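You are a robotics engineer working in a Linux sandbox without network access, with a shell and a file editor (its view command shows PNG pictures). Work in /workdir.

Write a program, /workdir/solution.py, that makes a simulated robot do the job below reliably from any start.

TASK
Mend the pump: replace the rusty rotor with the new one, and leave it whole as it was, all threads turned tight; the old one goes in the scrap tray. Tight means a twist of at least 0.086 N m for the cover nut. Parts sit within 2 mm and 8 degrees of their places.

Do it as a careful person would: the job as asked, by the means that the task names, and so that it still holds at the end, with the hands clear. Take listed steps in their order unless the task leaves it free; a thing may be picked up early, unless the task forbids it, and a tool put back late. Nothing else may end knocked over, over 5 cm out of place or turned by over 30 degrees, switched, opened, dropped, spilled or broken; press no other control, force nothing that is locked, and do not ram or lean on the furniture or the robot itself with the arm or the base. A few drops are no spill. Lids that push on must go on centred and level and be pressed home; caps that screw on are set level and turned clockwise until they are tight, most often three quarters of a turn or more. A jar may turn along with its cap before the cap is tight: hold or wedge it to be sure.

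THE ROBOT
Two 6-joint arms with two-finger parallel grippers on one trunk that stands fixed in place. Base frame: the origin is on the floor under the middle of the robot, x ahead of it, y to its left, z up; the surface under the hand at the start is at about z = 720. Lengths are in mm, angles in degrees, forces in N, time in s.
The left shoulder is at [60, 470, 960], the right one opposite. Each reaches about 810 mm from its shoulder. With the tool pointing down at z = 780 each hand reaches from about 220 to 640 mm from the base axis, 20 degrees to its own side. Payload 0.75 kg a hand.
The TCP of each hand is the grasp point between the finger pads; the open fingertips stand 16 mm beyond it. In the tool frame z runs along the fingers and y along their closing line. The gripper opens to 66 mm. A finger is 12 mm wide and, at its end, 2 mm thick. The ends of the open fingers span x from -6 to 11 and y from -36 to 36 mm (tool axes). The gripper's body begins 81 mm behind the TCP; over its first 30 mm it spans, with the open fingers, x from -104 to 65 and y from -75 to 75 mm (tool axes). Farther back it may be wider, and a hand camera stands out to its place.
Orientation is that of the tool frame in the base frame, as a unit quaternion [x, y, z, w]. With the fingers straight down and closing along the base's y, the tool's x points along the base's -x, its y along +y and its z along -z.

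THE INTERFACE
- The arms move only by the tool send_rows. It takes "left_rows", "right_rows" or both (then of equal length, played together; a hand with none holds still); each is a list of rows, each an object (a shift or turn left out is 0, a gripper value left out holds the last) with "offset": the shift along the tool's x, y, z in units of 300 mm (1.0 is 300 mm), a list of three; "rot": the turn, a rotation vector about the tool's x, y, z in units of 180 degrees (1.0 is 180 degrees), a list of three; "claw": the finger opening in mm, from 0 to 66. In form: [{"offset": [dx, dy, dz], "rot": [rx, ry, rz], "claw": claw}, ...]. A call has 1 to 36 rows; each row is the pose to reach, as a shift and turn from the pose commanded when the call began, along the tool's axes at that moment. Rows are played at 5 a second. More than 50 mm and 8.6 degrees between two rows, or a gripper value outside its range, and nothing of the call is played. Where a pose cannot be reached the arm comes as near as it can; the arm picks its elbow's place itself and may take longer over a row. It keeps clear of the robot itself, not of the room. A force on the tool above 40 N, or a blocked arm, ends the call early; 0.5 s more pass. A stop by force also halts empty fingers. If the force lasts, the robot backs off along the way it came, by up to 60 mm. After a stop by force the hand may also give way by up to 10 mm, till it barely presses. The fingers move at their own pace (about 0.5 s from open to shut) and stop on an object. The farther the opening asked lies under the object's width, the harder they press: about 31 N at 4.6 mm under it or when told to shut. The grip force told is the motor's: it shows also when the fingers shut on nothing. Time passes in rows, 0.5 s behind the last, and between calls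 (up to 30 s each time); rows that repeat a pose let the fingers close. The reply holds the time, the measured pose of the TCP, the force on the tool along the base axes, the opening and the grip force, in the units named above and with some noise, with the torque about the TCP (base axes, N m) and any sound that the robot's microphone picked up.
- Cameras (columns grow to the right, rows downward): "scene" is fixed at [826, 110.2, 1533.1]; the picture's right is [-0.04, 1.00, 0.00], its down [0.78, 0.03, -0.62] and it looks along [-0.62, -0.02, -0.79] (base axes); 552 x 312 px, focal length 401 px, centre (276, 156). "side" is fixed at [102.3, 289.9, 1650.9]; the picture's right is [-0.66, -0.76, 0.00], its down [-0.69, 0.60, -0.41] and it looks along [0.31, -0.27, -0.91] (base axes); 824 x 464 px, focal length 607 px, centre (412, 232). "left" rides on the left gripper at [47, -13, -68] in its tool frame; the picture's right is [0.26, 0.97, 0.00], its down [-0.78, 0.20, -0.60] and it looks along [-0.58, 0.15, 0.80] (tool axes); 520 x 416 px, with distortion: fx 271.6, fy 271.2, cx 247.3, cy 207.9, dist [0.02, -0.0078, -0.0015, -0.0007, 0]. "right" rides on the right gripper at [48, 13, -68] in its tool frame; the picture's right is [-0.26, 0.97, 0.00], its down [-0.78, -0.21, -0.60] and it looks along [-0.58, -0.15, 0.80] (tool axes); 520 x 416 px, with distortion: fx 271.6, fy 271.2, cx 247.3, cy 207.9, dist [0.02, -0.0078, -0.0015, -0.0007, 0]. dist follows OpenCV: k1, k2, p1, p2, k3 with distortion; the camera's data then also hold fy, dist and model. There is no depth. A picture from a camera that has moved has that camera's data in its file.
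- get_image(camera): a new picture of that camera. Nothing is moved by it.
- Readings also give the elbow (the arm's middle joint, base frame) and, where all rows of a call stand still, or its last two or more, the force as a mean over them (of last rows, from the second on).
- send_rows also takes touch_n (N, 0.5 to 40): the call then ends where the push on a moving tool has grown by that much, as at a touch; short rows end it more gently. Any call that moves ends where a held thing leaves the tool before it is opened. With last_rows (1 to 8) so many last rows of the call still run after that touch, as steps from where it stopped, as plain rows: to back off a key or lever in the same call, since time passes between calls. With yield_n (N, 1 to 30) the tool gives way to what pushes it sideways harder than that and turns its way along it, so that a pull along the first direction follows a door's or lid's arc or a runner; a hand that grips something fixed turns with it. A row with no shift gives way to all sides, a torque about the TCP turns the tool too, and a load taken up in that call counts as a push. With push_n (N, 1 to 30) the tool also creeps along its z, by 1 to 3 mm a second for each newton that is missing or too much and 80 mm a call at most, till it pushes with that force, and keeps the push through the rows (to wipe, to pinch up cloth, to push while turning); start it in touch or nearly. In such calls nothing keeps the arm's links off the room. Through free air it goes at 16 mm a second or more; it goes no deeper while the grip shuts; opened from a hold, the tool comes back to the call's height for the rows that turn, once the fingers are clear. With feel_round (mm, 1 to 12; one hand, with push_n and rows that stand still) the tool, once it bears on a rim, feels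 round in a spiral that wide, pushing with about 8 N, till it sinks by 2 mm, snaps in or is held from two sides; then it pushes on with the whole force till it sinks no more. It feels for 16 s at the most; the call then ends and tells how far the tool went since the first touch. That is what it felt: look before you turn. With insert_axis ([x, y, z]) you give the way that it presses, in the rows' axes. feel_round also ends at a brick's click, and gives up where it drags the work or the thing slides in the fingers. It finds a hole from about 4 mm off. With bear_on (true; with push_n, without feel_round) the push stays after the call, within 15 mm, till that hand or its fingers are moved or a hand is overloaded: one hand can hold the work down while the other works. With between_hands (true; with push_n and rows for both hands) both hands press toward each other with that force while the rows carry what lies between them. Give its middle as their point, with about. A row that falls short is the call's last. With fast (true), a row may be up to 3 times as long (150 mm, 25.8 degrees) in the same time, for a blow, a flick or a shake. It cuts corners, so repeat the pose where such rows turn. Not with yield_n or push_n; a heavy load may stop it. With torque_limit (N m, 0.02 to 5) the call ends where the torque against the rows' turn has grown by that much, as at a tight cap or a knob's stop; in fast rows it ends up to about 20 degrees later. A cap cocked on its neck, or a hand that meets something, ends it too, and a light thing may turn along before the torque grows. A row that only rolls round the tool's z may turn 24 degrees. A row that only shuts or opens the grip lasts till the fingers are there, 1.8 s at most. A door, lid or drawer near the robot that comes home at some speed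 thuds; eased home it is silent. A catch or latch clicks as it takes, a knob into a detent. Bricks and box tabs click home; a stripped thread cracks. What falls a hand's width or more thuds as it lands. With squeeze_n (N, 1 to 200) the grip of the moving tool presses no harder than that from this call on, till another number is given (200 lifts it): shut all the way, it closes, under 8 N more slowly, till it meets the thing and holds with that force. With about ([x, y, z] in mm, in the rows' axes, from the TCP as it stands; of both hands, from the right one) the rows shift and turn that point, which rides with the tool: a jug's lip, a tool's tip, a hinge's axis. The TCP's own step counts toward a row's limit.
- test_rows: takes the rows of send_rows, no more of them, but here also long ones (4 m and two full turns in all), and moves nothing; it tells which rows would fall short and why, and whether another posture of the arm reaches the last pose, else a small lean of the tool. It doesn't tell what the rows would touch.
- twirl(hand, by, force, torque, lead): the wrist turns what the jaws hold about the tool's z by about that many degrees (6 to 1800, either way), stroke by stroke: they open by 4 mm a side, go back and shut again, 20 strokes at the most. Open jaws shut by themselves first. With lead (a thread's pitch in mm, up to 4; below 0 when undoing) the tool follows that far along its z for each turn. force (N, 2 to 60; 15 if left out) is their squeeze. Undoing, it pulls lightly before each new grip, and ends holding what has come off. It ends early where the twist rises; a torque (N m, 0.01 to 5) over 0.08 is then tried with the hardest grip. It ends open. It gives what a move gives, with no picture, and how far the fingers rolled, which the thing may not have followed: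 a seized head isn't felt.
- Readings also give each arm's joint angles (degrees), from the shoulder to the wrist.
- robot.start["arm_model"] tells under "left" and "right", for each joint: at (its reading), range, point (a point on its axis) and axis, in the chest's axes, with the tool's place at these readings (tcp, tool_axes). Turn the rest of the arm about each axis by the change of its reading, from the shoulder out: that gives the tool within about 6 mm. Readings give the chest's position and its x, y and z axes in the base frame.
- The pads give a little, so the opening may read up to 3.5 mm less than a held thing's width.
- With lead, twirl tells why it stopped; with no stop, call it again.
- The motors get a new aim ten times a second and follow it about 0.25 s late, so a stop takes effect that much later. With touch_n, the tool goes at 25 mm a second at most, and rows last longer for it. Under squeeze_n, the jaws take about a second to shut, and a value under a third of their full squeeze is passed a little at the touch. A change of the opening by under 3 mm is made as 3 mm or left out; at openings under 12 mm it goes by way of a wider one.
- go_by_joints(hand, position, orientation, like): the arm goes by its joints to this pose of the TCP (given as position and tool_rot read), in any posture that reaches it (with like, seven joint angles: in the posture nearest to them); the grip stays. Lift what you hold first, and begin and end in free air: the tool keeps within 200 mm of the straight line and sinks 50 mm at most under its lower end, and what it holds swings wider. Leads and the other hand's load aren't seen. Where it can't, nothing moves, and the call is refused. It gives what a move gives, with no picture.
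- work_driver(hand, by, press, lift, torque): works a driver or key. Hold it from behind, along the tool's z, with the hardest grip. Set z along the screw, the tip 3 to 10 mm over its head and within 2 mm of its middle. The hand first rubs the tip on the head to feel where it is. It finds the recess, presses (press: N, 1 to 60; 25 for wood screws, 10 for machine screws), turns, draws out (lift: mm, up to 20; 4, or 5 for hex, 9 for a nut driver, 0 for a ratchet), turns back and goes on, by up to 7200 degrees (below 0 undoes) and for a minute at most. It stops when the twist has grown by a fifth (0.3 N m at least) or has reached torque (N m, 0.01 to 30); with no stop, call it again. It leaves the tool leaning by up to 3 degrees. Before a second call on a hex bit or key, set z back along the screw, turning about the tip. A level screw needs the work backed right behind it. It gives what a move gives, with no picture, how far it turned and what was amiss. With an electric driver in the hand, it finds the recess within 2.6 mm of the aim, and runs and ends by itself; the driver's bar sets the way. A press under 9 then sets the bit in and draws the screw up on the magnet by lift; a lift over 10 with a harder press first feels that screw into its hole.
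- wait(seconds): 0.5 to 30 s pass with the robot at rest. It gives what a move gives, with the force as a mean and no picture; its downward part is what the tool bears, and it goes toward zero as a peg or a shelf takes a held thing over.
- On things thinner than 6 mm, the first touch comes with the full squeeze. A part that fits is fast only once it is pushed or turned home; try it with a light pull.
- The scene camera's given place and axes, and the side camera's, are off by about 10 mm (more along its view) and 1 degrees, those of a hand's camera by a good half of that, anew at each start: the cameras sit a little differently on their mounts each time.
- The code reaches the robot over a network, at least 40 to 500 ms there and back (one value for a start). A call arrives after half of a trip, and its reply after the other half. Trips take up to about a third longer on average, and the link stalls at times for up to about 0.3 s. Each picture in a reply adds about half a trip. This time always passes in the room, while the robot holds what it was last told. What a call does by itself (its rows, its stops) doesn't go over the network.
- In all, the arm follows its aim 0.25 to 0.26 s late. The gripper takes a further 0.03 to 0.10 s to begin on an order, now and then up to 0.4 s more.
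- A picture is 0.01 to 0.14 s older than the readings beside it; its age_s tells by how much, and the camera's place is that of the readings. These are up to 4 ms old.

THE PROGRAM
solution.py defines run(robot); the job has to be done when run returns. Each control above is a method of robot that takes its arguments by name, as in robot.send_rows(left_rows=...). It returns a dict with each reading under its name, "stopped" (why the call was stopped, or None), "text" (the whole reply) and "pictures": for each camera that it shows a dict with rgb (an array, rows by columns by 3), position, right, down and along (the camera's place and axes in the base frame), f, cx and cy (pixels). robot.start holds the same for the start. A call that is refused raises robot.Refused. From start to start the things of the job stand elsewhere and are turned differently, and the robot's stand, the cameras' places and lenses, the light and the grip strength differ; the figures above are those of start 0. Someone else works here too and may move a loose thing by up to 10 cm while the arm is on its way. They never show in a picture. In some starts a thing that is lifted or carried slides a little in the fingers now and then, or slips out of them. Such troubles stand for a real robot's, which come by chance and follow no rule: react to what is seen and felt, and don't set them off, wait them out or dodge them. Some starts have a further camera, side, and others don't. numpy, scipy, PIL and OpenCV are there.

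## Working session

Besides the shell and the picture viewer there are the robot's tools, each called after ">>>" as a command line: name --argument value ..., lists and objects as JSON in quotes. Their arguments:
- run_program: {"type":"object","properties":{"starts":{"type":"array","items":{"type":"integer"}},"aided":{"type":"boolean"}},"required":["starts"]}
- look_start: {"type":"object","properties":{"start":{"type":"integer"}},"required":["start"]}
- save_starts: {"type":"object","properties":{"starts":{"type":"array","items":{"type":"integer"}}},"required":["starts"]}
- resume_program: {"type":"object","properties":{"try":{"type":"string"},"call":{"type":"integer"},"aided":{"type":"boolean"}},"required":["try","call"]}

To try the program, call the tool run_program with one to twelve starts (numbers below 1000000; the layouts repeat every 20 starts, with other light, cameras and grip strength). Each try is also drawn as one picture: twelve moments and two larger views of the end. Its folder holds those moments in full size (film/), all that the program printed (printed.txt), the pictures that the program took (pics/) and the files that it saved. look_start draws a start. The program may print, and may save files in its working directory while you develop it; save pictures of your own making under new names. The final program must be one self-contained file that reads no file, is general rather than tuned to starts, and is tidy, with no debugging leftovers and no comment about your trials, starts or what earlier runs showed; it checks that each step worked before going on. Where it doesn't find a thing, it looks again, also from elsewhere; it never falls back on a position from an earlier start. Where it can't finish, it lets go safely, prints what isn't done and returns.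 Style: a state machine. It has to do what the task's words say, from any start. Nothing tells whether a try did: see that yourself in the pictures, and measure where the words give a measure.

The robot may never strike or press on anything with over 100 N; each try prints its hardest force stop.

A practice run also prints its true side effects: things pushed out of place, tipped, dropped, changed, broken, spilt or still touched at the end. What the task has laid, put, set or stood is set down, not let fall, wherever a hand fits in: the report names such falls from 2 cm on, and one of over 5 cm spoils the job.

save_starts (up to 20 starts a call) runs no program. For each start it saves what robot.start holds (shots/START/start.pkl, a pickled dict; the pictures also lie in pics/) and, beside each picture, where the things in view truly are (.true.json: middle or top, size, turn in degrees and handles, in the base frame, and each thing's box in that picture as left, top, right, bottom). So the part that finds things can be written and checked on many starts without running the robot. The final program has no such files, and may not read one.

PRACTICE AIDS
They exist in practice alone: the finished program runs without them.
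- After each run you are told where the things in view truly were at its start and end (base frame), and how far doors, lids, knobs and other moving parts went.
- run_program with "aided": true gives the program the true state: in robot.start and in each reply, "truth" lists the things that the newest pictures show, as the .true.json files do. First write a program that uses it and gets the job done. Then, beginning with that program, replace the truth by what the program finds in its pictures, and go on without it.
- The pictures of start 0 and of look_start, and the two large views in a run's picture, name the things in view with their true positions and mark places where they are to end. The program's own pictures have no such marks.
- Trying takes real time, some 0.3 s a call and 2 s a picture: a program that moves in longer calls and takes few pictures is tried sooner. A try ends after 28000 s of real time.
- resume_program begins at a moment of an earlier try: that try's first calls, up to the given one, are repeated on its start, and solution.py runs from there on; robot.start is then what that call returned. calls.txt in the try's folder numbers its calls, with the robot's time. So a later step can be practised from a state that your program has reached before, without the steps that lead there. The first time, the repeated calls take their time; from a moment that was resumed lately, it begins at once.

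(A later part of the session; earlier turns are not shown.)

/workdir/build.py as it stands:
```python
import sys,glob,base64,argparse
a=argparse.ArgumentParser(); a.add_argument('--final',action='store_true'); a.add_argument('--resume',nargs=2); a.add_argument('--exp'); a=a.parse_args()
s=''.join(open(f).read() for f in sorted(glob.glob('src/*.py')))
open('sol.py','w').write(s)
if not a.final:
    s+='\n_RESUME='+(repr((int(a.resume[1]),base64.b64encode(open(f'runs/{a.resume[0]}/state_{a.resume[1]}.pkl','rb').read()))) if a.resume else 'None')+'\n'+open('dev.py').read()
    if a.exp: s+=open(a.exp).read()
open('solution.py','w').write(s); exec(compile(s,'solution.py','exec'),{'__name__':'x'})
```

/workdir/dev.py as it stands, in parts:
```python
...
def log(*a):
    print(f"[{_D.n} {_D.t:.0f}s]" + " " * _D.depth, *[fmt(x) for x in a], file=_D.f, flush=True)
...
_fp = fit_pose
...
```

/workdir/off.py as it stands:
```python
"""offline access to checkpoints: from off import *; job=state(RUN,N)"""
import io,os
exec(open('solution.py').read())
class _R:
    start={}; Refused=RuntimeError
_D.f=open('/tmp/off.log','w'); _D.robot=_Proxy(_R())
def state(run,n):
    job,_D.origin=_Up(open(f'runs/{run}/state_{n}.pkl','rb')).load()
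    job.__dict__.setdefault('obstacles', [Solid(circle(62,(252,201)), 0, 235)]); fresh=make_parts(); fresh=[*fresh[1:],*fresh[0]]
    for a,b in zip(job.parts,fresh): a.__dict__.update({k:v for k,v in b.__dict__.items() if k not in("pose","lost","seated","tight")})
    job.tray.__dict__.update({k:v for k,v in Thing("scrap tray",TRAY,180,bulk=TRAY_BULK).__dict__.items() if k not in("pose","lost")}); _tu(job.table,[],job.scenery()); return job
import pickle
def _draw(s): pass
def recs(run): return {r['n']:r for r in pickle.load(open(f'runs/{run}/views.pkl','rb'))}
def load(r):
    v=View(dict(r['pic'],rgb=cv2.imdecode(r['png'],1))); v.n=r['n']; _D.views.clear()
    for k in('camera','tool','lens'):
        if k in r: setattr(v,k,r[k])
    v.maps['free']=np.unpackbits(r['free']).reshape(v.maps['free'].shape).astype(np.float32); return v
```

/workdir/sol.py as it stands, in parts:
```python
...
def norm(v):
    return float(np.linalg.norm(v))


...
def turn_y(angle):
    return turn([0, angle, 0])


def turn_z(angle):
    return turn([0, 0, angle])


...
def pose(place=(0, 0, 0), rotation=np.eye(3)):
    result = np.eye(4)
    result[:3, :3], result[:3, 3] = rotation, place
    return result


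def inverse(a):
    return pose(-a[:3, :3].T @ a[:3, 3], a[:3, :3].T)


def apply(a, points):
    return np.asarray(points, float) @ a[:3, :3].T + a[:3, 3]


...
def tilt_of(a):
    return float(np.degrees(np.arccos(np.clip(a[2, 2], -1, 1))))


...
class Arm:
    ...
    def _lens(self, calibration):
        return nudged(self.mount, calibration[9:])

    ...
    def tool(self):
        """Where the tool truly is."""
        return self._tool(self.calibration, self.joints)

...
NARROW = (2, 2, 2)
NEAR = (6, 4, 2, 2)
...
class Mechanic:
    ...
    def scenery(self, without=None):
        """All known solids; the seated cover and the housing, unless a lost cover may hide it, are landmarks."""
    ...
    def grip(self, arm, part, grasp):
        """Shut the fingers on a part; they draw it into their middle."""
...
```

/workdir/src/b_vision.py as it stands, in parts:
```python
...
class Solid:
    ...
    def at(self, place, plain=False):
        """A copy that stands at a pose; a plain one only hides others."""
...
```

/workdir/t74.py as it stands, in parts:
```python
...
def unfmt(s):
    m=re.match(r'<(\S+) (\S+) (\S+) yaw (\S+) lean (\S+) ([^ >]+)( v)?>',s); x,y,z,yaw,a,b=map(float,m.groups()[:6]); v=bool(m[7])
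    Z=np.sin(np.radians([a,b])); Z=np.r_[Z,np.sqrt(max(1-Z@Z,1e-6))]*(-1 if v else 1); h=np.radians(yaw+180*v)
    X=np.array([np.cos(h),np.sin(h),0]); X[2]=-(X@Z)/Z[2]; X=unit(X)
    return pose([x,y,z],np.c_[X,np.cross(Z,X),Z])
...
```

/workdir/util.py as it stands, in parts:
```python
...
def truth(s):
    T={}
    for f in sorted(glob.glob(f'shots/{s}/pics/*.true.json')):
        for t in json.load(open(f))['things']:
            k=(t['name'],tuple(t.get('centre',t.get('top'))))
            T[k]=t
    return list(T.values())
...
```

View /workdir/v/m.png

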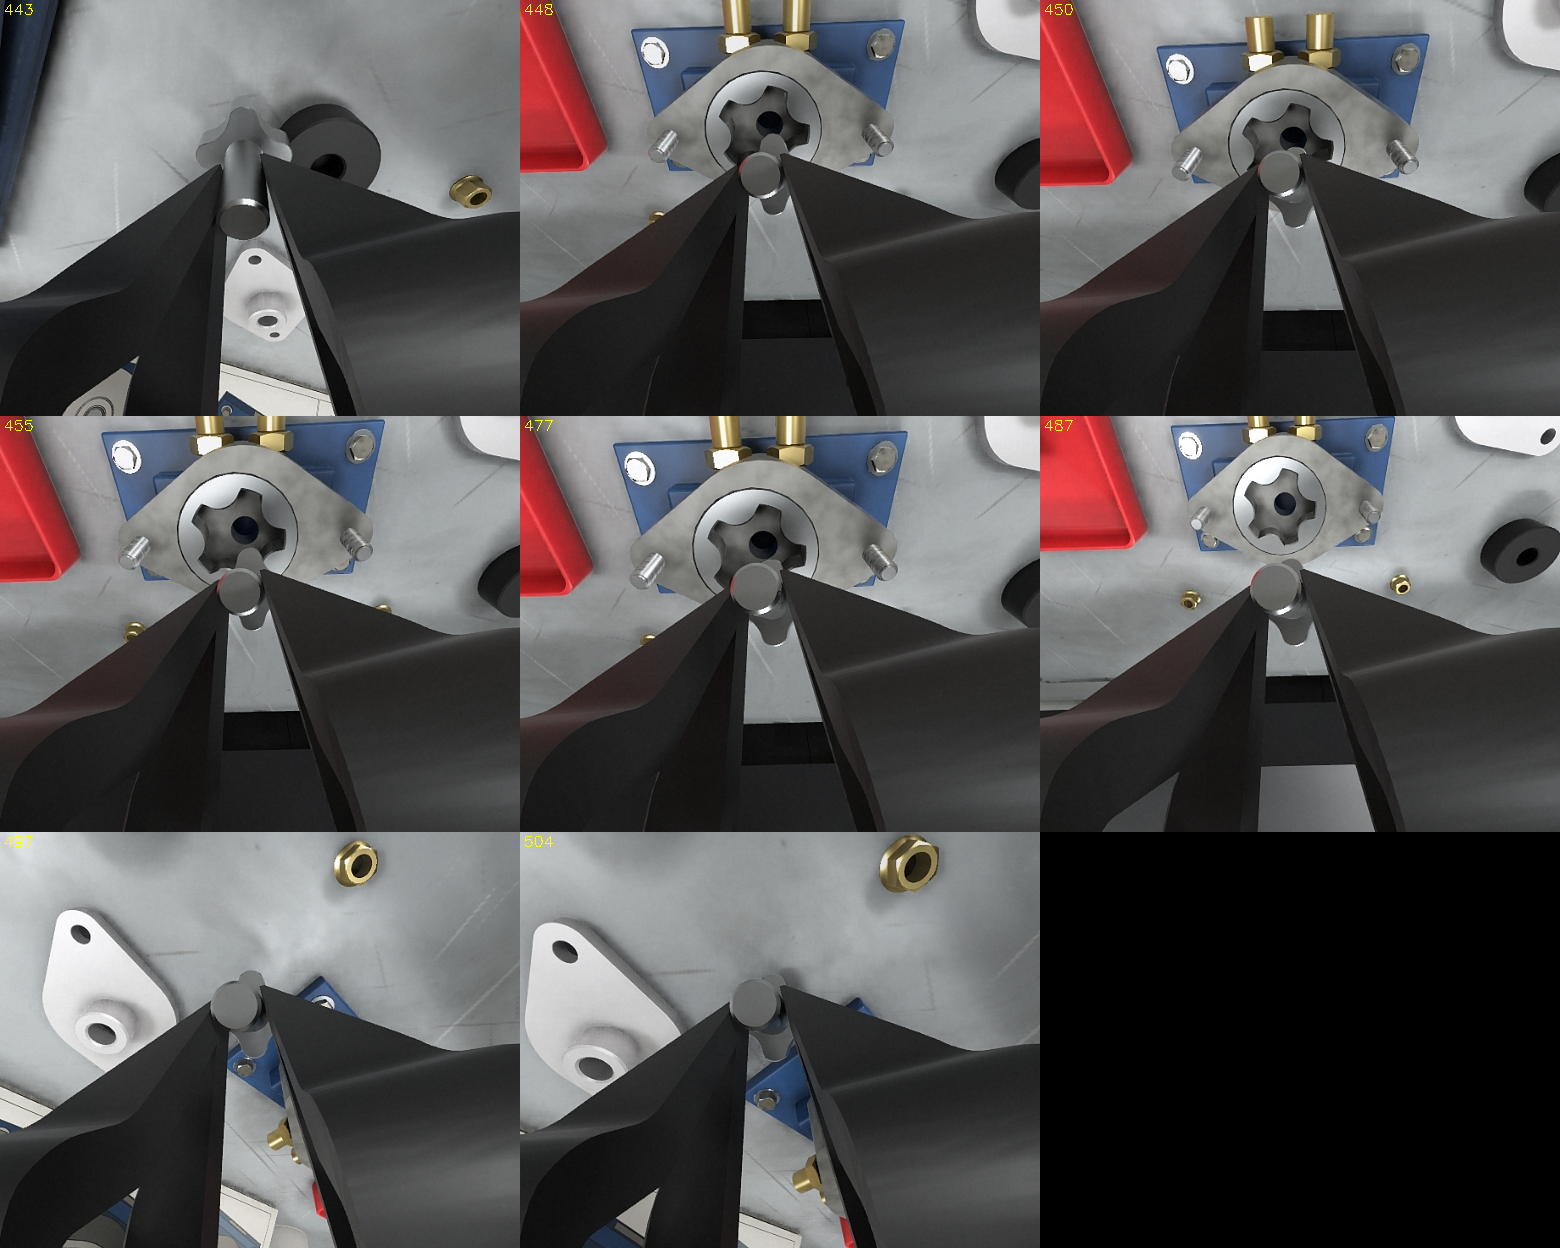

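```bash
cd /workdir && sed -n 140,263p src/d_plan.py; sed -n 165,260p src/b_vision.py
```

```text
        cv2.fillConvexPoly(tops, outline, float(solid.corners[:, 2].max()))
    return tops


class TableMap:
    """Which cells are bare table: an even grey in the nearest views, in one stretch with the pump."""

    def __init__(self):
        self.votes = np.zeros((2, *TABLE.shape[:2]))
        self.bare = None

    def update(self, views, solids):
        self.votes *= 0.25
        for view in views:
            pixels, free = view.project(TABLE), view.beside([solid.corners for solid in solids], 3)
            weight = view.shows(pixels) * view.sample(free, pixels) / np.square(TABLE - view.camera[:3, 3]).sum(2)
            self.votes += [weight * view.sample(view.plainness(), pixels), weight]
        plain = self.votes[0] / (self.votes[1] + 1e-30)
        from_known = depth_within(tops_of(solids) == 0)
        plain[from_known < 13] = 1
        labels = cv2.connectedComponents((depth_within(plain > 0.7) > 21).astype(np.uint8))[1]
        from_stretch = depth_within(labels != labels[cells(np.zeros(3))])
        self.bare = (np.minimum(from_stretch, from_known) < 33) & (cv2.medianBlur(np.float32(plain), 5) > 0.4)


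class Room:
    """How high things stand on the table; what is neither bare nor known is taken for a steep heap."""

    def __init__(self, bare, solids):
        tops, unknown = tops_of(solids), ~bare
        self.heights = np.where(unknown & (tops == 0), np.minimum(22 + 1.2 * depth_within(unknown), 240), tops)
        self.widened = [cv2.dilate(self.heights, np.ones((size, size))) for size in (1, 5, 9)]

    def clearance(self, points, widen=0):
        return (points[..., 2] - self.widened[widen][cells(points)]).min(-1)

    def strain(self, arm, tools, opening):
        """How ill each pose suits an arm, by lean, stretch and nearness to things; infinite if it can't be."""
        able = arm.reaches(tools, 6) & arm.reaches(raised(tools, 70), 3) & (tools[:, 2, 2] < -0.3)
        joints, points = arm.joints_for(tools)[able], apply_each(tools[able], hand_points(opening))
        under = cells(points)
        touching = np.array([(points[..., 2] - heights[under]).min(1) < 1 for heights in self.widened])
        costs = np.full(len(tools), np.inf)
        costs[able] = (np.where(touching[0], np.inf, 3 * touching[1] + touching[2]) + self.heights[under].max(1) / 150
                       + 6 * np.arccos(np.minimum(-tools[able, 2, 2], 1)) + np.maximum(52 - joints[:, 2], 0) ** 2 / 100
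                       + np.maximum(25 - joints[:, 4], 0) / 3 + np.abs(joints[:, 5]) / 400)
        return costs

    def free_spots(self, part, rests, level=0.0, near=(0, 0), apart=40):
        """Poses in which a part has room on the surface at this level, each with a cost."""
        room, places = depth_within(self.heights == level), TABLE[::3, ::3].reshape(-1, 3) + level * UP
        spots = []
        for rest in (pose(rotation=turn_z(yaw)) @ rest for rest in rests for yaw in range(0, 360, 45)):
            rim = hull(apply(rest, part.corners)[:, :2])
            gaps = room[cells(places[:, None, :2] + np.r_[rim, rim[::3] / 2])].min(1)
            costs = 40 / np.clip(gaps, 10, 45) + np.linalg.norm(places[:, :2] - near, axis=1) / 100
            costs += np.where(gaps < 10, np.inf, np.maximum(places[:, 0] - 80, 0) / 40)
            for _ in range(40):
                best = costs.argmin()
                if np.isfinite(costs[best]):
                    spots.append((pose(places[best]) @ rest, costs[best]))
                costs[np.linalg.norm(places - places[best], axis=1) < apart] = np.inf
        return spots

    def route(self, arms, part, goals, into_seat):
        """The first leg of the easiest way to bring a part to one of the goals, each a pose with a cost.

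        Chooses the part's hold. Gives the arm, the grasp, where the leg ends, and whether that is
        a goal or a stop on the table.
        """
        for hold in part.rim_holds if part.overturned() else part.holds:
            part.hold = hold
            leg = self._first_leg(arms, part, goals, into_seat)
            if leg:
                return leg
        raise Trouble(f"no hand can move the {part.name} from where it is")

    def push(self, arms, part):
        """The easiest push of shut fingers that gives a part more room: the arm and its first and last pose."""
        corners = apply(part.pose, part.corners)
        foot = np.r_[part.middle()[:2], corners[:, 2].min()]
        corners = corners - foot
        gaps = depth_within(self.heights < foot[2] + 3)
        by_bore = part.takes_fingers and abs(part.pose[2, 2]) > 0.95
        best, least = None, np.inf
        for way in np.c_[circle(1, corners=24), np.zeros(24)]:
            front = foot + 0.7 * corners[corners @ way > 0]
            blocked = any(gaps[cells(front + step * way)].min() == 0 for step in range(15, 51, 7))
            room = gaps[cells(foot + 0.7 * corners + 50 * way)].min()
            touch = (corners[:, 2].max() - 7.5) * UP if by_bore else ((corners @ way).min() - 9) * way
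            tools = pose(foot + touch) @ POKES
            for arm in arms if room and not blocked else ():
                costs = np.mean([self.strain(arm, pose(step * way) @ tools, 0) for step in range(0, 61, 10)], 0)
                if costs.min() + 100 / room < least:
                    tool, least = tools[costs.argmin()], costs.min() + 100 / room
                    best = arm, tool, pose(60 * way) @ tool
        if best is None:
            raise Trouble(f"no hand can move the {part.name} from where it is")
        return best

    def _first_leg(self, arms, part, goals, into_seat):
        def strains(place):
            return np.hstack([self.strain(arm, place @ part.hold.grasps, part.hold.opening) for arm in arms])

        ways = [(arm, grasp) for arm in arms for grasp in part.hold.grasps]
        leaning = np.where(np.tile(part.hold.straight, len(arms)), 0, np.inf)
        picks = strains(part.pose) + (leaning if part.seated else 0)
        if np.isinf(picks).all():
            return None
        costs = np.array([strains(goal) + cost + (leaning if into_seat else 0) for goal, cost in goals])
        for stops in range(3):
            if not goals:
                break
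            if np.isfinite(picks + costs).any():
                goal, way = np.unravel_index(np.argmin(picks + costs), costs.shape)
                return (*ways[way], goals[goal][0], stops == 0)
            if stops == 0:
                rests = part.rests[:1 if part.rim_holds and not part.overturned() else 2]
                goals = self.free_spots(part, rests, apart=28)
                halts = np.array([strains(goal) + cost / 2 for goal, cost in goals]).reshape(-1, len(ways))
            costs = halts + (halts + costs.min(0)).min(1, keepdims=True)
        return None




def visible_edges(view, solids, camera, framed=True):
    """Yield colour, points, outward and along directions of each outline that the view shows."""
    eye = camera[:3, 3]
    for solid in solids:
        if solid.colour:
            points, outward, along = solid.outline(eye)
            seen = view.shows(view.project(points, camera)) if framed else np.ones(len(points), bool)
            for other in solids:
                if other is not solid and not other.flat:
                    seen &= ~other.hides(points, eye)
            if seen.any():
                yield solid.colour, points[seen], outward[seen], along[seen]


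class Fit:
    """Fits parameters so that the outlines of solids lie on the edges in pictures.

    Each shot is a view, solids, and a function that gives the camera's pose in the solids' frame
    from the parameters. The result is values with their covariance; hits counts the outline points
    that lie on an edge, and score is their share of the visible ones.
    """

    def __init__(self, shots, prior, covariance, reaches, guess=None):
        self.values = np.array(prior if guess is None else guess, float)
        self.covariance, self.hits, self.score = covariance, 0, 0.0
        belief = np.linalg.inv(covariance)
        for reach in reaches:
            self.matches, self.visible = self._match(shots, reach)
            if not self.matches:
                return
            scale = max(reach / 5, 0.4)
            for _ in range(3):
                errors = self._errors(self.values)
                slopes = np.array([(self._errors(self.values + step) - errors) * 1e3
                                   for step in np.eye(len(prior)) * 1e-3]).T
                weighted = slopes.T / (9 * (scale ** 2 + errors ** 2))
                self.covariance = np.linalg.inv(weighted @ slopes + belief)
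                self.values -= self.covariance @ (weighted @ errors + belief @ (self.values - prior))
        self.hits = int((np.abs(self._errors(self.values)) < 1.0).sum())
        self.score = self.hits / max(self.visible, 60)

    def _match(self, shots, reach):
        matches, expected = [], 0
        for view, solids, camera_of in shots:
            camera, pieces = camera_of(self.values), []
            for colour, points, outward, along in visible_edges(view, solids, camera):
                found, pixels, normal = view.find_edges(camera, colour, points, outward, along, reach)
                expected += len(points)
                if found.any():
                    pieces.append((points[found], pixels[found], normal[found]))
            if pieces:
                matches.append((view, camera_of, *map(np.concatenate, zip(*pieces))))
        return matches, expected

    def _errors(self, values):
        return np.concatenate([((view.project(points, camera_of(values)) - pixels) * normal).sum(1)
                               for view, camera_of, points, pixels, normal in self.matches])


def spread(*deviations):
    return np.diag(np.square(np.hstack(deviations).astype(float)))


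def fit_pose(views, solids, place, doubt, reaches=(6, 4, 2, 2), axes=np.eye(3)):
    """Refine a thing's pose; doubt is how far it may be shifted and turned, along the given axes."""
    def moved(change):
        return nudged(place, np.r_[axes @ change[:3], axes @ change[3:]])

    shots = [(view, solids, lambda change, view=view: inverse(moved(change)) @ view.camera) for view in views]
    fit = Fit(shots, np.zeros(6), spread(doubt), reaches)
    fit.pose = moved(fit.values)
    return fit


def likeness(views, solids, place, shifts, turns=np.eye(3), blur=1.2):
    """How well the views' edges run along a thing's outline, when it is shifted and turned a little from a pose."""
    agreeing, shown = np.zeros(len(shifts)), 1
    for view in views:
        camera = inverse(place) @ view.camera
        outlines = list(visible_edges(view, solids, camera, framed=False))
        total = sum(len(points) for _, points, _, _ in outlines)
        stride = total // 50 + 1
        for colour, points, _, along in outlines:
            points, along = (v[::stride] @ (turns @ place[:3, :3]).swapaxes(-1, -2) for v in (points, along))
            points = points + place[:3, 3]
            way = (unit(view.project(points + along) - view.project(points)) @ [1j, -1]) ** 2
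            grain = view.sample(view.grain(colour, blur), view.project(shifts[:, None] + points))
            agreeing = agreeing + (grain[..., 0] * way.real + grain[..., 1] * way.imag).sum(1) * stride / total
            shown = shown + grain[..., 2].sum(1) * stride / total
    return agreeing / shown


def best_views(views, places):
    """The four views that show some places most fully and closely."""
```

```bash
cd /workdir && cat > t80.py <<'E'
"""slides in the fingers between sightings, from the logs"""
import re,glob,numpy as np
TN={'new rotor':'rotor','rusty rotor':'rusty rotor','cover':'pump cover','nut':'cover nut'}
tot={}
for f in sorted(glob.glob('runs/0[2-5]*/log.txt')):
    L=open(f).read().split('\n'); truth={}; tool=None; held=None; last=None; contact=False
    for i,l in enumerate(L):
        for nm,c,y,t in re.findall(r'(?:TRUTH|;) (pump cover|rotor|rusty rotor|cover nut) \[([^\]]*)\] y(\S+) t(\d+)',l): truth[nm]=(np.array(c.split(),float),float(y),int(t),l.split()[0])
        m=re.search(r' at <(\S+) (\S+) (\S+) yaw (\S+) lean (\S+) (\S+) v>',l)
        if m: tool=np.array(m.groups(),float)
        m=re.search(r' grip Job (left|right) (new rotor|rusty rotor|cover|nut) ',l)
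        if m and 'TROUBLE' not in l: held=m[2]; last=None
        if ' lower ' in l or 'let_go' in l or 'slipped' in l: last=None
        if 'sight_held' in l and held in TN and TN[held] in truth and tool is not None:
            c,y,t,n=truth[TN[held]]
            if n!=l.split()[0] or np.linalg.norm(c-tool[:3])>60: continue
            now=(tool[2]-c[2],t,tool.copy())
            if last is not None:
                d=np.linalg.norm(tool[:3]-last[2][:3]); k=(held,'far' if d>40 else 'near'); tot[k]=tot.get(k,0)+1
                if (abs(now[0]-last[0])>3.5 or abs(t-last[1])>8) and np.abs(tool[4:]-last[2][4:]).max()<8: print(f[5:-8],n,held,'moved %.0f'%d,'slid %.1f'%(now[0]-last[0]),'tilt',last[1],t)
            last=now
print(tot)
E
python t80.py
```

```text
020_start27 [326 rusty rotor moved 25 slid 4.1 tilt 1 1
021_start35 [336 rusty rotor moved 181 slid 3.7 tilt 1 1
021_start35 [373 new rotor moved 164 slid 3.6 tilt 0 1
023_start21 [338 rusty rotor moved 180 slid 4.1 tilt 2 1
023_start51 [334 rusty rotor moved 181 slid 5.5 tilt 3 2
025_start83 [338 rusty rotor moved 180 slid 14.6 tilt 1 2
027_start94 [286 cover moved 178 slid 4.2 tilt 1 1
030_start101 [292 cover moved 175 slid 4.1 tilt 1 0
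030_start104 [299 cover moved 176 slid 4.8 tilt 2 0
031_start115 [339 rusty rotor moved 181 slid 4.0 tilt 4 2
031_start120 [315 rusty rotor moved 178 slid 6.8 tilt 2 0
032_start120 [321 rusty rotor moved 178 slid 5.2 tilt 3 3
033_start120 [486 new rotor moved 112 slid 4.1 tilt 1 0
036_start133 [370 new rotor moved 115 slid 4.9 tilt 0 2
040_start147 [335 rusty rotor moved 180 slid 3.8 tilt 1 0
040_start155 [422 cover moved 151 slid 3.8 tilt 0 0
044_start159 [335 rusty rotor moved 179 slid 5.5 tilt 2 1
044_start165 [285 cover moved 174 slid 6.9 tilt 1 0
044_start165 [597 nut moved 135 slid 3.6 tilt 1 2
050_start168 [281 cover moved 178 slid 5.9 tilt 1 1
050_start170 [350 cover moved 57 slid 0.1 tilt 0 42
050_start170 [352 cover moved 21 slid 0.6 tilt 42 17
050_start172 [296 cover moved 137 slid 4.7 tilt 1 0
052_start174 [298 cover moved 174 slid 4.9 tilt 1 0
052_start176 [293 cover moved 178 slid 3.9 tilt 1 0
052_start179 [415 cover moved 44 slid -7.7 tilt 178 109
053_start184 [365 new rotor moved 184 slid 7.1 tilt 0 1
057_start182 [448 new rotor moved 241 slid 12.2 tilt 1 30
{('nut', 'far'): 512, ('nut', 'near'): 510, ('cover', 'far'): 285, ('cover', 'near'): 296, ('rusty rotor', 'far'): 129, ('rusty rotor', 'near'): 156, ('new rotor', 'far'): 194, ('new rotor', 'near'): 211}
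```

```bash
cd /workdir && ls /tmp/held_*.pkl | wc -l; for r in 057_start182 056_start182 055_start182 054_start182 053_start182; do echo "## $r"; grep -E "posefit .*new rotor|TRUTH.*rotor|sight_held" runs/$r/log.txt | awk '/TRUTH/{ if (match($0,/(TRUTH|;) rotor \[[^]]*\] y[^ ]* t[0-9]*/)) t=substr($0,RSTART,RLENGTH)} /posefit/{p=$0} /sight_held/{ if (p!="") {split(p,a," +"); print a[1],a[5],a[6],a[7],a[8],a[9],a[11],a[13],a[14],"|",t; p=""} }' | sed -E 's/ +/ /g' | awk '$3<0.62' | head -40; done
```

```text
26
## 057_start182
[448 43 0.30 <5.6 2.9 66.6 -156 2.9 0.5> | TRUTH rotor [-6. 0. 83.] y179.0 t30
[450 44 0.32 <11.6 3.9 60.6 -173 -1.4 -1.6> | TRUTH rotor [-4. 0. 81.] y178.0 t38
[455 51 0.35 <-0.7 0.3 50.4 178 -1.5 -1.0> | TRUTH rotor [-10. -2. 83.] y-179.0 t29
[459 39 0.29 <1.9 0.5 53.5 178 -3.7 -1.7> | TRUTH rotor [-9. -2. 83.] y179.0 t31
[463 40 0.29 <0.8 -0.5 52.9 179 -0.6 -0.2> | TRUTH rotor [-9. -2. 83.] y-179.0 t31
[468 40 0.26 <4.0 0.5 42.7 180 -0.4 -0.3> | TRUTH rotor [-7. -2. 82.] y-178.0 t36
[472 40 0.31 <1.4 -0.3 38.0 179 2.0 0.5> | TRUTH rotor [-9. -2. 83.] y-176.0 t33
[477 41 0.29 <3.7 -0.4 40.2 179 1.1 0.1> | ; rotor [-6. -2. 82.] y-178.0 t38
[497 23 0.17 <-23.2 -114.8 29.8 36 -0.3 -1.4> | TRUTH rotor [ -18. -107. 56.] y48.0 t35
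[499 26 0.20 <-24.1 -115.3 4.2 19 0.8 0.8> | TRUTH rotor [ -19. -108. 31.] y48.0 t35
[504 22 0.17 <-21.5 -114.1 -1.3 20 0.8 0.8> | TRUTH rotor [ -17. -106. 28.] y47.0 t39
[545 55 0.55 <-85.7 -0.6 47.8 7 -0.4 -76.3 | TRUTH rotor [-85. 33. 43.] y169.0 t101
[547 58 0.53 <-87.4 -1.7 23.3 6 -0.7 -77.1 | TRUTH rotor [-87. 32. 19.] y176.0 t99
## 056_start182
[467 53 0.60 <-0.4 0.0 29.0 179 0.6 0.3> | TRUTH rotor [ 0. 0. 61.] y179.0 t0
[506 72 0.61 <-84.2 39.1 0.1 136 0.1 0.1> | TRUTH rotor [-83. 39. 31.] y135.0 t1
[591 73 0.61 <-83.1 37.0 -0.4 135 -0.3 0.7> | TRUTH rotor [-82. 37. 31.] y135.0 t0
[616 89 0.56 <-82.2 38.0 -1.3 134 0.7 -1.7> | TRUTH rotor [-82. 38. 33.] y134.0 t0
[677 71 0.55 <-83.9 37.8 -3.0 127 0.9 -0.8> | TRUTH rotor [-84. 39. 31.] y135.0 t0
[708 77 0.61 <-0.1 -1.2 46.5 177 1.8 -1.2> | TRUTH rotor [ 0. -2. 80.] y177.0 t1
[768 77 0.59 <-101.4 4.2 31.7 -136 0.0 -0.5> | TRUTH rotor [-100. 1. 67.] y-139.0 t15
[770 72 0.55 <-101.4 4.3 9.2 -135 -1.3 -1.2> | TRUTH rotor [-100. 1. 45.] y-139.0 t15
[776 75 0.60 <-101.2 1.9 -3.9 -135 -1.4 -1.5> | TRUTH rotor [-99. -1. 31.] y-139.0 t17
[829 85 0.54 <-100.0 -5.4 30.4 98 79.0 10.6> | TRUTH rotor [-69. 0. 32.] y-83.0 t87
[834 90 0.58 <-91.8 203.8 52.1 -170 0.3 79.1 | TRUTH rotor [-91. 174. 46.] y-170.0 t101
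[836 89 0.57 <-92.8 205.6 27.1 -169 0.1 78.7 | TRUTH rotor [-92. 175. 21.] y-169.0 t101
[860 45 0.58 <-90.6 203.4 34.1 -169 0.0 78.7 | TRUTH rotor [-90. 173. 28.] y-168.0 t101
[867 49 0.56 <-91.7 30.2 10.0 -70 -0.1 -0.5> | TRUTH rotor [-92. 30. 42.] y133.0 t1
[890 47 0.59 <-127.5 2.0 31.9 -74 -0.3 0.2> | TRUTH rotor [-127. 2. 65.] y112.0 t2
[892 53 0.55 <-127.0 1.0 17.5 -114 -0.2 -0.6> | TRUTH rotor [-127. 0. 50.] y97.0 t1
[940 53 0.55 <-92.3 191.9 49.6 180 -1.6 2.3> | TRUTH rotor [-94. 192. 83.] y27.0 t1
[942 51 0.53 <-82.3 180.3 37.0 179 -4.1 6.2> | TRUTH rotor [-85. 183. 71.] y26.0 t6
[968 39 0.45 <-73.3 -8.5 33.0 -60 -0.1 2.6> | TRUTH rotor [-73. -7. 67.] y136.0 t8
[1180 67 0.58 <85.9 59.0 7.1 -1 0.9 -0.9> | TRUTH rotor [87. 58. 39.] y180.0 t1
[1185 58 0.46 <88.7 55.6 -9.6 0 2.9 -2.7> | TRUTH rotor [88. 56. 31.] y-179.0 t4
[1354 60 0.55 <87.7 56.7 -1.2 -0 1.2 -0.5> | TRUTH rotor [88. 57. 31.] y-179.0 t2
[1386 66 0.55 <-1.0 -1.1 45.7 1 1.2 -2.2> | TRUTH rotor [-1. -2. 78.] y180.0 t1
[1445 58 0.34 <86.5 58.1 17.4 1 0.3 -0.1> | TRUTH rotor [85. 55. 65.] y170.0 t0
[1447 60 0.35 <86.5 57.9 -4.5 1 0.5 -0.2> | TRUTH rotor [85. 55. 44.] y170.0 t0
[1454 61 0.34 <87.9 56.5 -19.2 -0 1.2 -1.2> | TRUTH rotor [86. 54. 31.] y170.0 t0
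[1530 67 0.60 <87.5 58.2 8.5 -1 -0.2 0.1> | TRUTH rotor [87. 58. 40.] y180.0 t1
[1569 55 0.46 <0.8 0.6 50.4 -4 -0.6 1.5> | TRUTH rotor [ 2. 1. 79.] y177.0 t0
[1650 43 0.61 <11.1 -3.0 79.5 -134 -54.5 27.3> | ; rotor [-13. 11. 89.] y92.0 t70
## 055_start182
[559 71 0.55 <-101.8 1.8 15.8 90 -1.4 -0.4> | TRUTH rotor [-101. 2. 48.] y-90.0 t1
[572 75 0.53 <-2.6 -1.5 41.1 -90 7.8 2.7> | ; rotor [ 1. 0. 73.] y89.0 t6
[576 70 0.59 <9.4 0.4 58.6 -92 -13.8 -1.5> | ; rotor [ 3. -1. 89.] y89.0 t5
[601 67 0.57 <1.4 1.6 31.8 -85 0.8 0.7> | ; rotor [ 4. 2. 70.] y93.0 t27
[772 70 0.49 <-100.8 6.6 36.0 110 75.6 7.7 | TRUTH rotor [-129. 2. 29.] y-92.0 t101
[776 82 0.58 <-92.7 203.4 52.9 -169 -0.5 79.1 | TRUTH rotor [-91. 173. 46.] y-10.0 t100
[778 87 0.61 <-93.9 205.5 27.9 -169 0.0 78.6 | TRUTH rotor [-93. 175. 21.] y-11.0 t101
[783 85 0.60 <-92.0 202.4 19.8 -168 -0.1 77.9 | TRUTH rotor [-91. 172. 13.] y-11.0 t101
[801 62 0.60 <-92.8 205.8 24.3 -10 -0.9 -81.2> | TRUTH rotor [-91. 173. 28.] y-11.0 t101
[805 51 0.57 <-92.0 22.0 33.3 -44 0.2 9.8> | TRUTH rotor [-91. 27. 67.] y43.0 t20
[814 68 0.60 <-93.9 30.7 -10.5 -29 0.2 -0.7> | TRUTH rotor [-93. 30. 44.] y40.0 t30
[843 54 0.61 <-102.5 -33.4 -10.3 -37 0.3 -0.4> | TRUTH rotor [-104. -35. 47.] y19.0 t24
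[864 61 0.55 <-91.1 164.2 36.2 -136 -0.8 1.3> | TRUTH rotor [-94. 167. 91.] y-80.0 t23
[895 52 0.49 <86.9 65.9 32.8 -21 -0.5 -0.7> | TRUTH rotor [88. 61. 88.] y29.0 t23
[897 64 0.55 <87.6 67.7 9.2 -61 -1.1 -1.6> | TRUTH rotor [86. 63. 63.] y4.0 t22
[903 44 0.44 <87.8 66.0 -9.5 -36 0.3 -1.2> | TRUTH rotor [88. 63. 44.] y21.0 t20
[926 61 0.59 <-127.4 58.1 35.0 -115 -1.8 -1.0> | TRUTH rotor [-131. 56. 87.] y-33.0 t19
[928 59 0.56 <-128.5 57.9 8.5 -91 -0.5 -0.1> | TRUTH rotor [-130. 56. 61.] y-8.0 t18
[933 58 0.57 <-128.0 56.7 -9.2 -89 0.3 -0.7> | TRUTH rotor [-129. 55. 43.] y-7.0 t17
[987 50 0.52 <-21.1 -120.6 30.3 -45 -1.0 6.1> | TRUTH rotor [ -21. -115. 84.] y45.0 t18
[994 55 0.57 <-21.3 -112.8 -10.4 -53 0.0 -0.2> | TRUTH rotor [ -20. -113. 44.] y44.0 t24
[1017 48 0.46 <-143.1 127.8 33.3 -135 5.2 1.4> | TRUTH rotor [-139. 128. 86.] y-38.0 t20
## 054_start182
[466 81 0.60 <-10.3 -3.1 43.2 -179 18.3 5.2> | TRUTH rotor [-1. -1. 73.] y-176.0 t11
## 053_start182
[460 38 0.33 <0.7 0.1 39.3 -157 2.6 0.5> | TRUTH rotor [ 0. -1. 73.] y-176.0 t13
[464 42 0.39 <1.4 -0.0 38.6 -172 2.2 0.4> | TRUTH rotor [ 0. -1. 73.] y-178.0 t13
[468 39 0.35 <-0.1 0.1 38.9 -157 3.3 1.1> | TRUTH rotor [ 0. 0. 73.] y-177.0 t13
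[472 42 0.38 <2.5 0.6 35.0 -166 3.4 1.1> | TRUTH rotor [ 2. 0. 72.] y-178.0 t18
[478 26 0.30 <1.3 0.2 29.9 -165 -0.2 0.1> | TRUTH rotor [ 4. 0. 71.] y-180.0 t22
```

```bash
cd /workdir && python build.py >/dev/null; sed -n 260,310p src/b_vision.py; cat > t81.py <<'E'
"""wide in-hand search where the plain one fails"""
exec(open("off.py").read())
import re,glob,sys,os,time
exec(open('t74.py').read().split("TN=")[0].split("import re,glob,sys,os")[1])
PAD=pose([2.3,0,10.6])
CASES={'057_start182':[448,450,455,463,472,477,497,504],'053_start182':[460,468,472,478],'056_start182':[708,768,776,1386,1445,1454,1569],'055_start182':[572,601,805,843,895,903,987],'054_start182':[466]}
out=[]
for run,ns in list(CASES.items())[int(sys.argv[1])::2]:
    R=recs(run); L=open(f'runs/{run}/log.txt').read().split('\n'); truth={}
    states=sorted(int(f.split('_')[-1][:-4]) for f in glob.glob(f'runs/{run}/state_*.pkl')); cur=None
    for i,l in enumerate(L):
        for nm,c,y,t in re.findall(r'(?:TRUTH|;) (rotor) \[([^\]]*)\] y(\S+) t(\d+)',l): truth=(np.array(c.split(),float),float(y),int(t))
        m=re.search(r'sight Job (new rotor) \[view(\d+)\] \[0.70.*array\(3, 3\) \[(<[^>]*>)',l)
        if not m or 'sight_held' not in L[i+1] or int(m[2]) not in ns: continue
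        n=int(m[2]); st=max([s for s in states if s<=n] or [states[0]])
        if st!=cur: job=state(run,st); cur=st
        part=job.new; arm=job.arms['left' in L[i+1]]
        v=load(R[n]); tool=v.camera@inverse(arm._lens(arm.calibration)); prior=unfmt(m[3]); part.pose=prior; grip=inverse(tool)@prior
        others=job.scenery(part); F=[]; t0=time.time()
        for a in range(-48,49,8):
          for s in range(-10,21,5):
            for yaw in (0,):
              g=tool@PAD@pose(rotation=turn_y(a))@inverse(PAD)@grip@pose([0,0,-s],turn_z(yaw))
              for steps in (NEAR,NARROW):
                f=_fp([v],part.solids+[q.at(inverse(g),True) for q in others],g,[1.5,0.3,2.5,0.5,4,8],steps,tool[:3,:3])
                F.append(((a,s,yaw,len(steps)),f.hits,f.score,f.visible,apply(f.pose,part.centre),tilt_of(f.pose)))
        out.append((run,n,truth,F))
        print(run,n,truth,'%.0fs'%(time.time()-t0))
        for f in sorted(F,key=lambda f:-f[1]*f[2])[:3]: print('   ',f[0],f[1],'%.2f'%f[2],'err %.1f'%norm(f[4]-truth[0]),'tilt %.0f'%f[5])
        f=min(F,key=lambda f:norm(f[4]-truth[0])+abs(f[5]-truth[2])/3-3*f[2]); print('  T ',f[0],f[1],'%.2f'%f[2],'err %.1f'%norm(f[4]-truth[0]),'tilt %.0f'%f[5],flush=True)
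pickle.dump(out,open(f'/tmp/wide{sys.argv[1]}.pkl','wb'))
E
export OMP_NUM_THREADS=1 OPENBLAS_NUM_THREADS=1; (python t81.py 0 > /tmp/a0 2>&1 & python t81.py 1 > /tmp/a1 2>&1; wait); cat /tmp/a0 /tmp/a1
```

```text
    """The four views that show some places most fully and closely."""
    shares = [(view.shows(view.project(places)).mean(), view) for view in views]
    shares.sort(key=lambda pair: -pair[0] / norm(pair[1].camera[:3, 3] - places.mean(0)))
    return [view for share, view in shares[:4] if share > 0.3]


def likeliest(scored, count):
    return [place for _, place in sorted(scored, key=lambda pair: -pair[0])[:count]]


def shaken_home(views, solids, places, freedom, count):
    """The likeliest of some rough poses, each improved by ever smaller random shifts and turns."""
    chance, corners = np.random.default_rng(0), np.vstack([solid.corners for solid in solids])
    found = []
    for place in places:
        showing = best_views(views, apply(place, corners))
        for blur in (2.5, 2.5, 1.8, 1.8, 1.2, 1.2) if all(freedom) else (1.2, 1.2):
            changes = chance.normal(size=(400, 6)) * np.linspace(0, blur - 0.3, 400)[:, None] * freedom
            turns = Rotation.from_rotvec(changes[:, 3:], degrees=True).as_matrix()
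            changes[:, :3] += (np.eye(3) - turns) @ place[:3, :3] @ corners.mean(0)
            scores = likeness(showing, solids, place, changes[:, :3], turns, blur)
            place = nudged(place, changes[scores.argmax()])
        found.append((scores.max(), place))
    return likeliest(found, count)


def likely_poses(views, solids, rests, places, count, blur=1.2):
    """The poses in which a thing looks likeliest, of the given rests shifted to the given places."""
    tiles = np.unique(places[:, :2] // 60, axis=0, return_inverse=True)[1].ravel()
    found = []
    for tile in np.unique(tiles):
        near = places[tiles == tile]
        middle = near.mean(0)
        showing = best_views(views, near)
        for rest in rests if showing else ():
            scores = likeness(showing, solids, pose(middle) @ rest, near - middle, blur=blur)
            found.append((scores.max(), pose(near[scores.argmax()]) @ rest))
    return likeliest(found, count)


# ---------------------------------------------------------------- shapes of the things

STUD_Y = 48.1
STUD_TOP = 74.0
BODY_TOP = 54.0
COVER_TOP = 62.0
ROTOR_FOOT = 30.0
ECCENTRICITY = 3.2
TRAY_FLOOR = 4.0
FINGER_END = 15.6

057_start182 448 (array([-6.,  0., 83.]), 179.0, 30) 4s
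    (-32, 15, 0, 4) 87 0.76 err 1.8 tilt 30
    (-32, 15, 0, 3) 83 0.77 err 2.3 tilt 30
    (-32, 10, 0, 4) 89 0.68 err 4.0 tilt 30
  T  (-32, 15, 0, 4) 87 0.76 err 1.8 tilt 30
057_start182 450 (array([-4.,  0., 81.]), 178.0, 38) 4s
    (-40, 15, 0, 4) 57 0.68 err 1.8 tilt 37
    (-40, 15, 0, 3) 52 0.63 err 0.7 tilt 37
    (-40, 20, 0, 4) 53 0.58 err 6.7 tilt 37
  T  (-40, 15, 0, 3) 52 0.63 err 0.7 tilt 37
057_start182 455 (array([-10.,  -2.,  83.]), -179.0, 29) 4s
    (-32, 0, 0, 4) 93 0.72 err 12.3 tilt 31
    (-32, 5, 0, 4) 87 0.70 err 9.2 tilt 31
    (-32, 0, 0, 3) 88 0.69 err 12.3 tilt 32
  T  (-24, 15, 0, 3) 42 0.45 err 1.0 tilt 26
057_start182 463 (array([-9., -2., 83.]), -179.0, 31) 4s
    (-32, 10, 0, 3) 84 0.75 err 1.1 tilt 31
    (-32, 10, 0, 4) 83 0.73 err 1.1 tilt 31
    (-32, 15, 0, 4) 77 0.73 err 3.9 tilt 31
  T  (-32, 10, 0, 3) 84 0.75 err 1.1 tilt 31
057_start182 472 (array([-9., -2., 83.]), -176.0, 33) 4s
    (-32, 5, 0, 4) 61 0.58 err 3.3 tilt 33
    (-32, 10, 0, 4) 58 0.54 err 0.8 tilt 33
    (-32, 10, 0, 3) 56 0.53 err 1.2 tilt 33
  T  (-32, 10, 0, 4) 58 0.54 err 0.8 tilt 33
057_start182 477 (array([-6., -2., 82.]), -178.0, 38) 4s
    (-32, 0, 0, 4) 66 0.54 err 4.8 tilt 31
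    (-40, 10, 0, 4) 55 0.63 err 5.8 tilt 39
    (-40, 5, 0, 4) 54 0.64 err 2.0 tilt 39
  T  (-40, 5, 0, 4) 54 0.64 err 2.0 tilt 39
057_start182 497 (array([ -18., -107.,   56.]), 48.0, 35) 4s
    (-32, 5, 0, 4) 64 0.62 err 3.3 tilt 34
    (-40, 5, 0, 4) 59 0.64 err 1.5 tilt 37
    (-32, 0, 0, 4) 62 0.59 err 5.7 tilt 34
  T  (-40, 5, 0, 4) 59 0.64 err 1.5 tilt 37
057_start182 504 (array([ -17., -106.,   28.]), 47.0, 39) 4s
    (-40, 5, 0, 3) 56 0.69 err 1.0 tilt 39
    (-40, 10, 0, 4) 57 0.65 err 5.3 tilt 40
    (-40, 5, 0, 4) 56 0.66 err 1.3 tilt 39
  T  (-40, 5, 0, 3) 56 0.69 err 1.0 tilt 39
056_start182 708 (array([ 0., -2., 80.]), 177.0, 1) 4s
    (-8, 0, 0, 4) 75 0.51 err 2.3 tilt 12
    (-8, 10, 0, 4) 67 0.55 err 11.8 tilt 9
    (-8, 5, 0, 3) 74 0.50 err 5.1 tilt 10
  T  (0, 0, 0, 3) 42 0.30 err 1.8 tilt 1
056_start182 768 (array([-100.,    1.,   67.]), -139.0, 15) 4s
    (0, 0, 0, 3) 77 0.59 err 6.0 tilt 1
    (0, 0, 0, 4) 76 0.58 err 6.1 tilt 1
    (-8, 10, 0, 3) 77 0.57 err 15.9 tilt 6
  T  (-16, -5, 0, 3) 34 0.26 err 3.3 tilt 16
056_start182 776 (array([-99.,  -1.,  31.]), -139.0, 17) 4s
    (-8, 0, 0, 4) 83 0.66 err 6.1 tilt 5
    (-8, -10, 0, 4) 79 0.68 err 6.7 tilt 6
    (-8, -5, 0, 4) 79 0.66 err 3.5 tilt 6
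  T  (-16, -5, 0, 4) 44 0.33 err 3.5 tilt 15
056_start182 1386 (array([-1., -2., 78.]), 180.0, 1) 4s
    (-16, 15, 0, 4) 59 0.49 err 12.7 tilt 19
    (8, 10, 0, 4) 66 0.42 err 10.2 tilt 9
    (-8, 20, 0, 3) 50 0.53 err 20.3 tilt 9
  T  (0, 0, 0, 4) 47 0.39 err 0.9 tilt 1
056_start182 1445 (array([85., 55., 65.]), 170.0, 0) 4s
    (-24, 20, 0, 3) 78 0.53 err 24.8 tilt 22
    (-24, 15, 0, 4) 74 0.51 err 19.9 tilt 22
    (-24, 20, 0, 4) 72 0.50 err 25.1 tilt 22
  T  (0, -5, 0, 4) 49 0.38 err 3.9 tilt 1
056_start182 1454 (array([86., 54., 31.]), 170.0, 0) 4s
    (-24, 15, 0, 4) 71 0.55 err 20.8 tilt 22
    (-24, 20, 0, 3) 75 0.52 err 25.5 tilt 23
    (-24, 20, 0, 4) 72 0.50 err 25.5 tilt 23
  T  (0, -5, 0, 4) 40 0.31 err 2.8 tilt 1
056_start182 1569 (array([ 2.,  1., 79.]), 177.0, 0) 4s
    (0, 0, 0, 4) 61 0.50 err 2.9 tilt 2
    (0, -5, 0, 4) 50 0.45 err 7.2 tilt 2
    (24, 20, 0, 4) 52 0.38 err 22.5 tilt 25
  T  (0, 5, 0, 4) 41 0.33 err 2.0 tilt 1
054_start182 466 (array([-1., -1., 73.]), -176.0, 11) 4s
    (-8, 0, 0, 4) 95 0.70 err 0.6 tilt 10
    (-8, -5, 0, 4) 82 0.59 err 2.2 tilt 10
    (-8, 5, 0, 4) 69 0.66 err 2.7 tilt 9
  T  (-8, 0, 0, 4) 95 0.70 err 0.6 tilt 10
053_start182 460 (array([ 0., -1., 73.]), -176.0, 13) 4s
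    (-16, -5, 0, 3) 61 0.52 err 2.0 tilt 16
    (-16, -10, 0, 4) 60 0.50 err 7.5 tilt 15
    (-8, 0, 0, 4) 54 0.50 err 2.6 tilt 9
  T  (-16, -5, 0, 3) 61 0.52 err 2.0 tilt 16
053_start182 468 (array([ 0.,  0., 73.]), -177.0, 13) 4s
    (-16, -5, 0, 3) 64 0.56 err 1.7 tilt 16
    (-8, 0, 0, 4) 58 0.60 err 3.6 tilt 9
    (-16, 5, 0, 4) 57 0.59 err 10.3 tilt 18
  T  (-8, -5, 0, 4) 57 0.44 err 0.2 tilt 10
053_start182 472 (array([ 2.,  0., 72.]), -178.0, 18) 4s
    (-16, -5, 0, 4) 61 0.59 err 1.7 tilt 16
    (-24, -10, 0, 4) 61 0.56 err 3.1 tilt 20
    (-24, 0, 0, 4) 50 0.57 err 7.6 tilt 23
  T  (-16, -5, 0, 4) 61 0.59 err 1.7 tilt 16
053_start182 478 (array([ 4.,  0., 71.]), -180.0, 22) 4s
    (-16, -10, 0, 4) 51 0.54 err 2.1 tilt 17
    (-8, -5, 0, 3) 41 0.50 err 5.0 tilt 9
    (-8, -10, 0, 4) 40 0.44 err 2.5 tilt 10
  T  (24, -10, 0, 3) 33 0.23 err 2.0 tilt 24
055_start182 572 (array([ 1.,  0., 73.]), 89.0, 6) 4s
    (0, 0, 0, 4) 78 0.59 err 0.5 tilt 4
    (8, 0, 0, 3) 75 0.54 err 1.1 tilt 8
    (8, 0, 0, 4) 72 0.51 err 1.7 tilt 8
  T  (0, 0, 0, 4) 78 0.59 err 0.5 tilt 4
055_start182 601 (array([ 4.,  2., 70.]), 93.0, 27) 4s
    (0, -10, 0, 3) 67 0.52 err 3.9 tilt 0
    (0, -5, 0, 4) 63 0.51 err 2.2 tilt 1
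    (0, -5, 0, 3) 61 0.50 err 2.3 tilt 1
  T  (-32, -10, 0, 3) 20 0.22 err 0.6 tilt 31
055_start182 805 (array([-91.,  27.,  67.]), 43.0, 20) 4s
    (8, 10, 0, 4) 62 0.66 err 13.7 tilt 10
    (8, 10, 0, 3) 60 0.64 err 13.6 tilt 10
    (8, 15, 0, 3) 60 0.62 err 18.5 tilt 10
  T  (16, -5, 0, 3) 35 0.44 err 1.8 tilt 17
055_start182 843 (array([-104.,  -35.,   47.]), 19.0, 24) 4s
    (0, -10, 0, 3) 51 0.62 err 17.1 tilt 0
    (0, -10, 0, 4) 49 0.60 err 17.0 tilt 0
    (0, 10, 0, 4) 49 0.53 err 35.2 tilt 1
  T  (-24, -10, 0, 4) 31 0.32 err 16.1 tilt 24
055_start182 895 (array([88., 61., 88.]), 29.0, 23) 4s
    (0, 20, 0, 4) 87 0.67 err 45.6 tilt 1
    (0, 20, 0, 3) 80 0.63 err 45.8 tilt 1
    (0, 15, 0, 3) 64 0.52 err 40.9 tilt 1
  T  (-24, -10, 0, 4) 29 0.28 err 15.8 tilt 23
055_start182 903 (array([88., 63., 44.]), 21.0, 20) 4s
    (0, 10, 0, 4) 49 0.53 err 32.0 tilt 2
    (0, 5, 0, 3) 46 0.46 err 27.9 tilt 1
    (0, -10, 0, 4) 43 0.45 err 13.5 tilt 1
  T  (-16, -10, 0, 3) 23 0.20 err 12.9 tilt 16
055_start182 987 (array([ -21., -115.,   84.]), 45.0, 18) 4s
    (0, -10, 0, 3) 49 0.48 err 10.5 tilt 1
    (0, -10, 0, 4) 48 0.46 err 10.6 tilt 1
    (0, -5, 0, 3) 46 0.46 err 16.2 tilt 1
  T  (-16, -10, 0, 4) 18 0.19 err 11.4 tilt 16
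```

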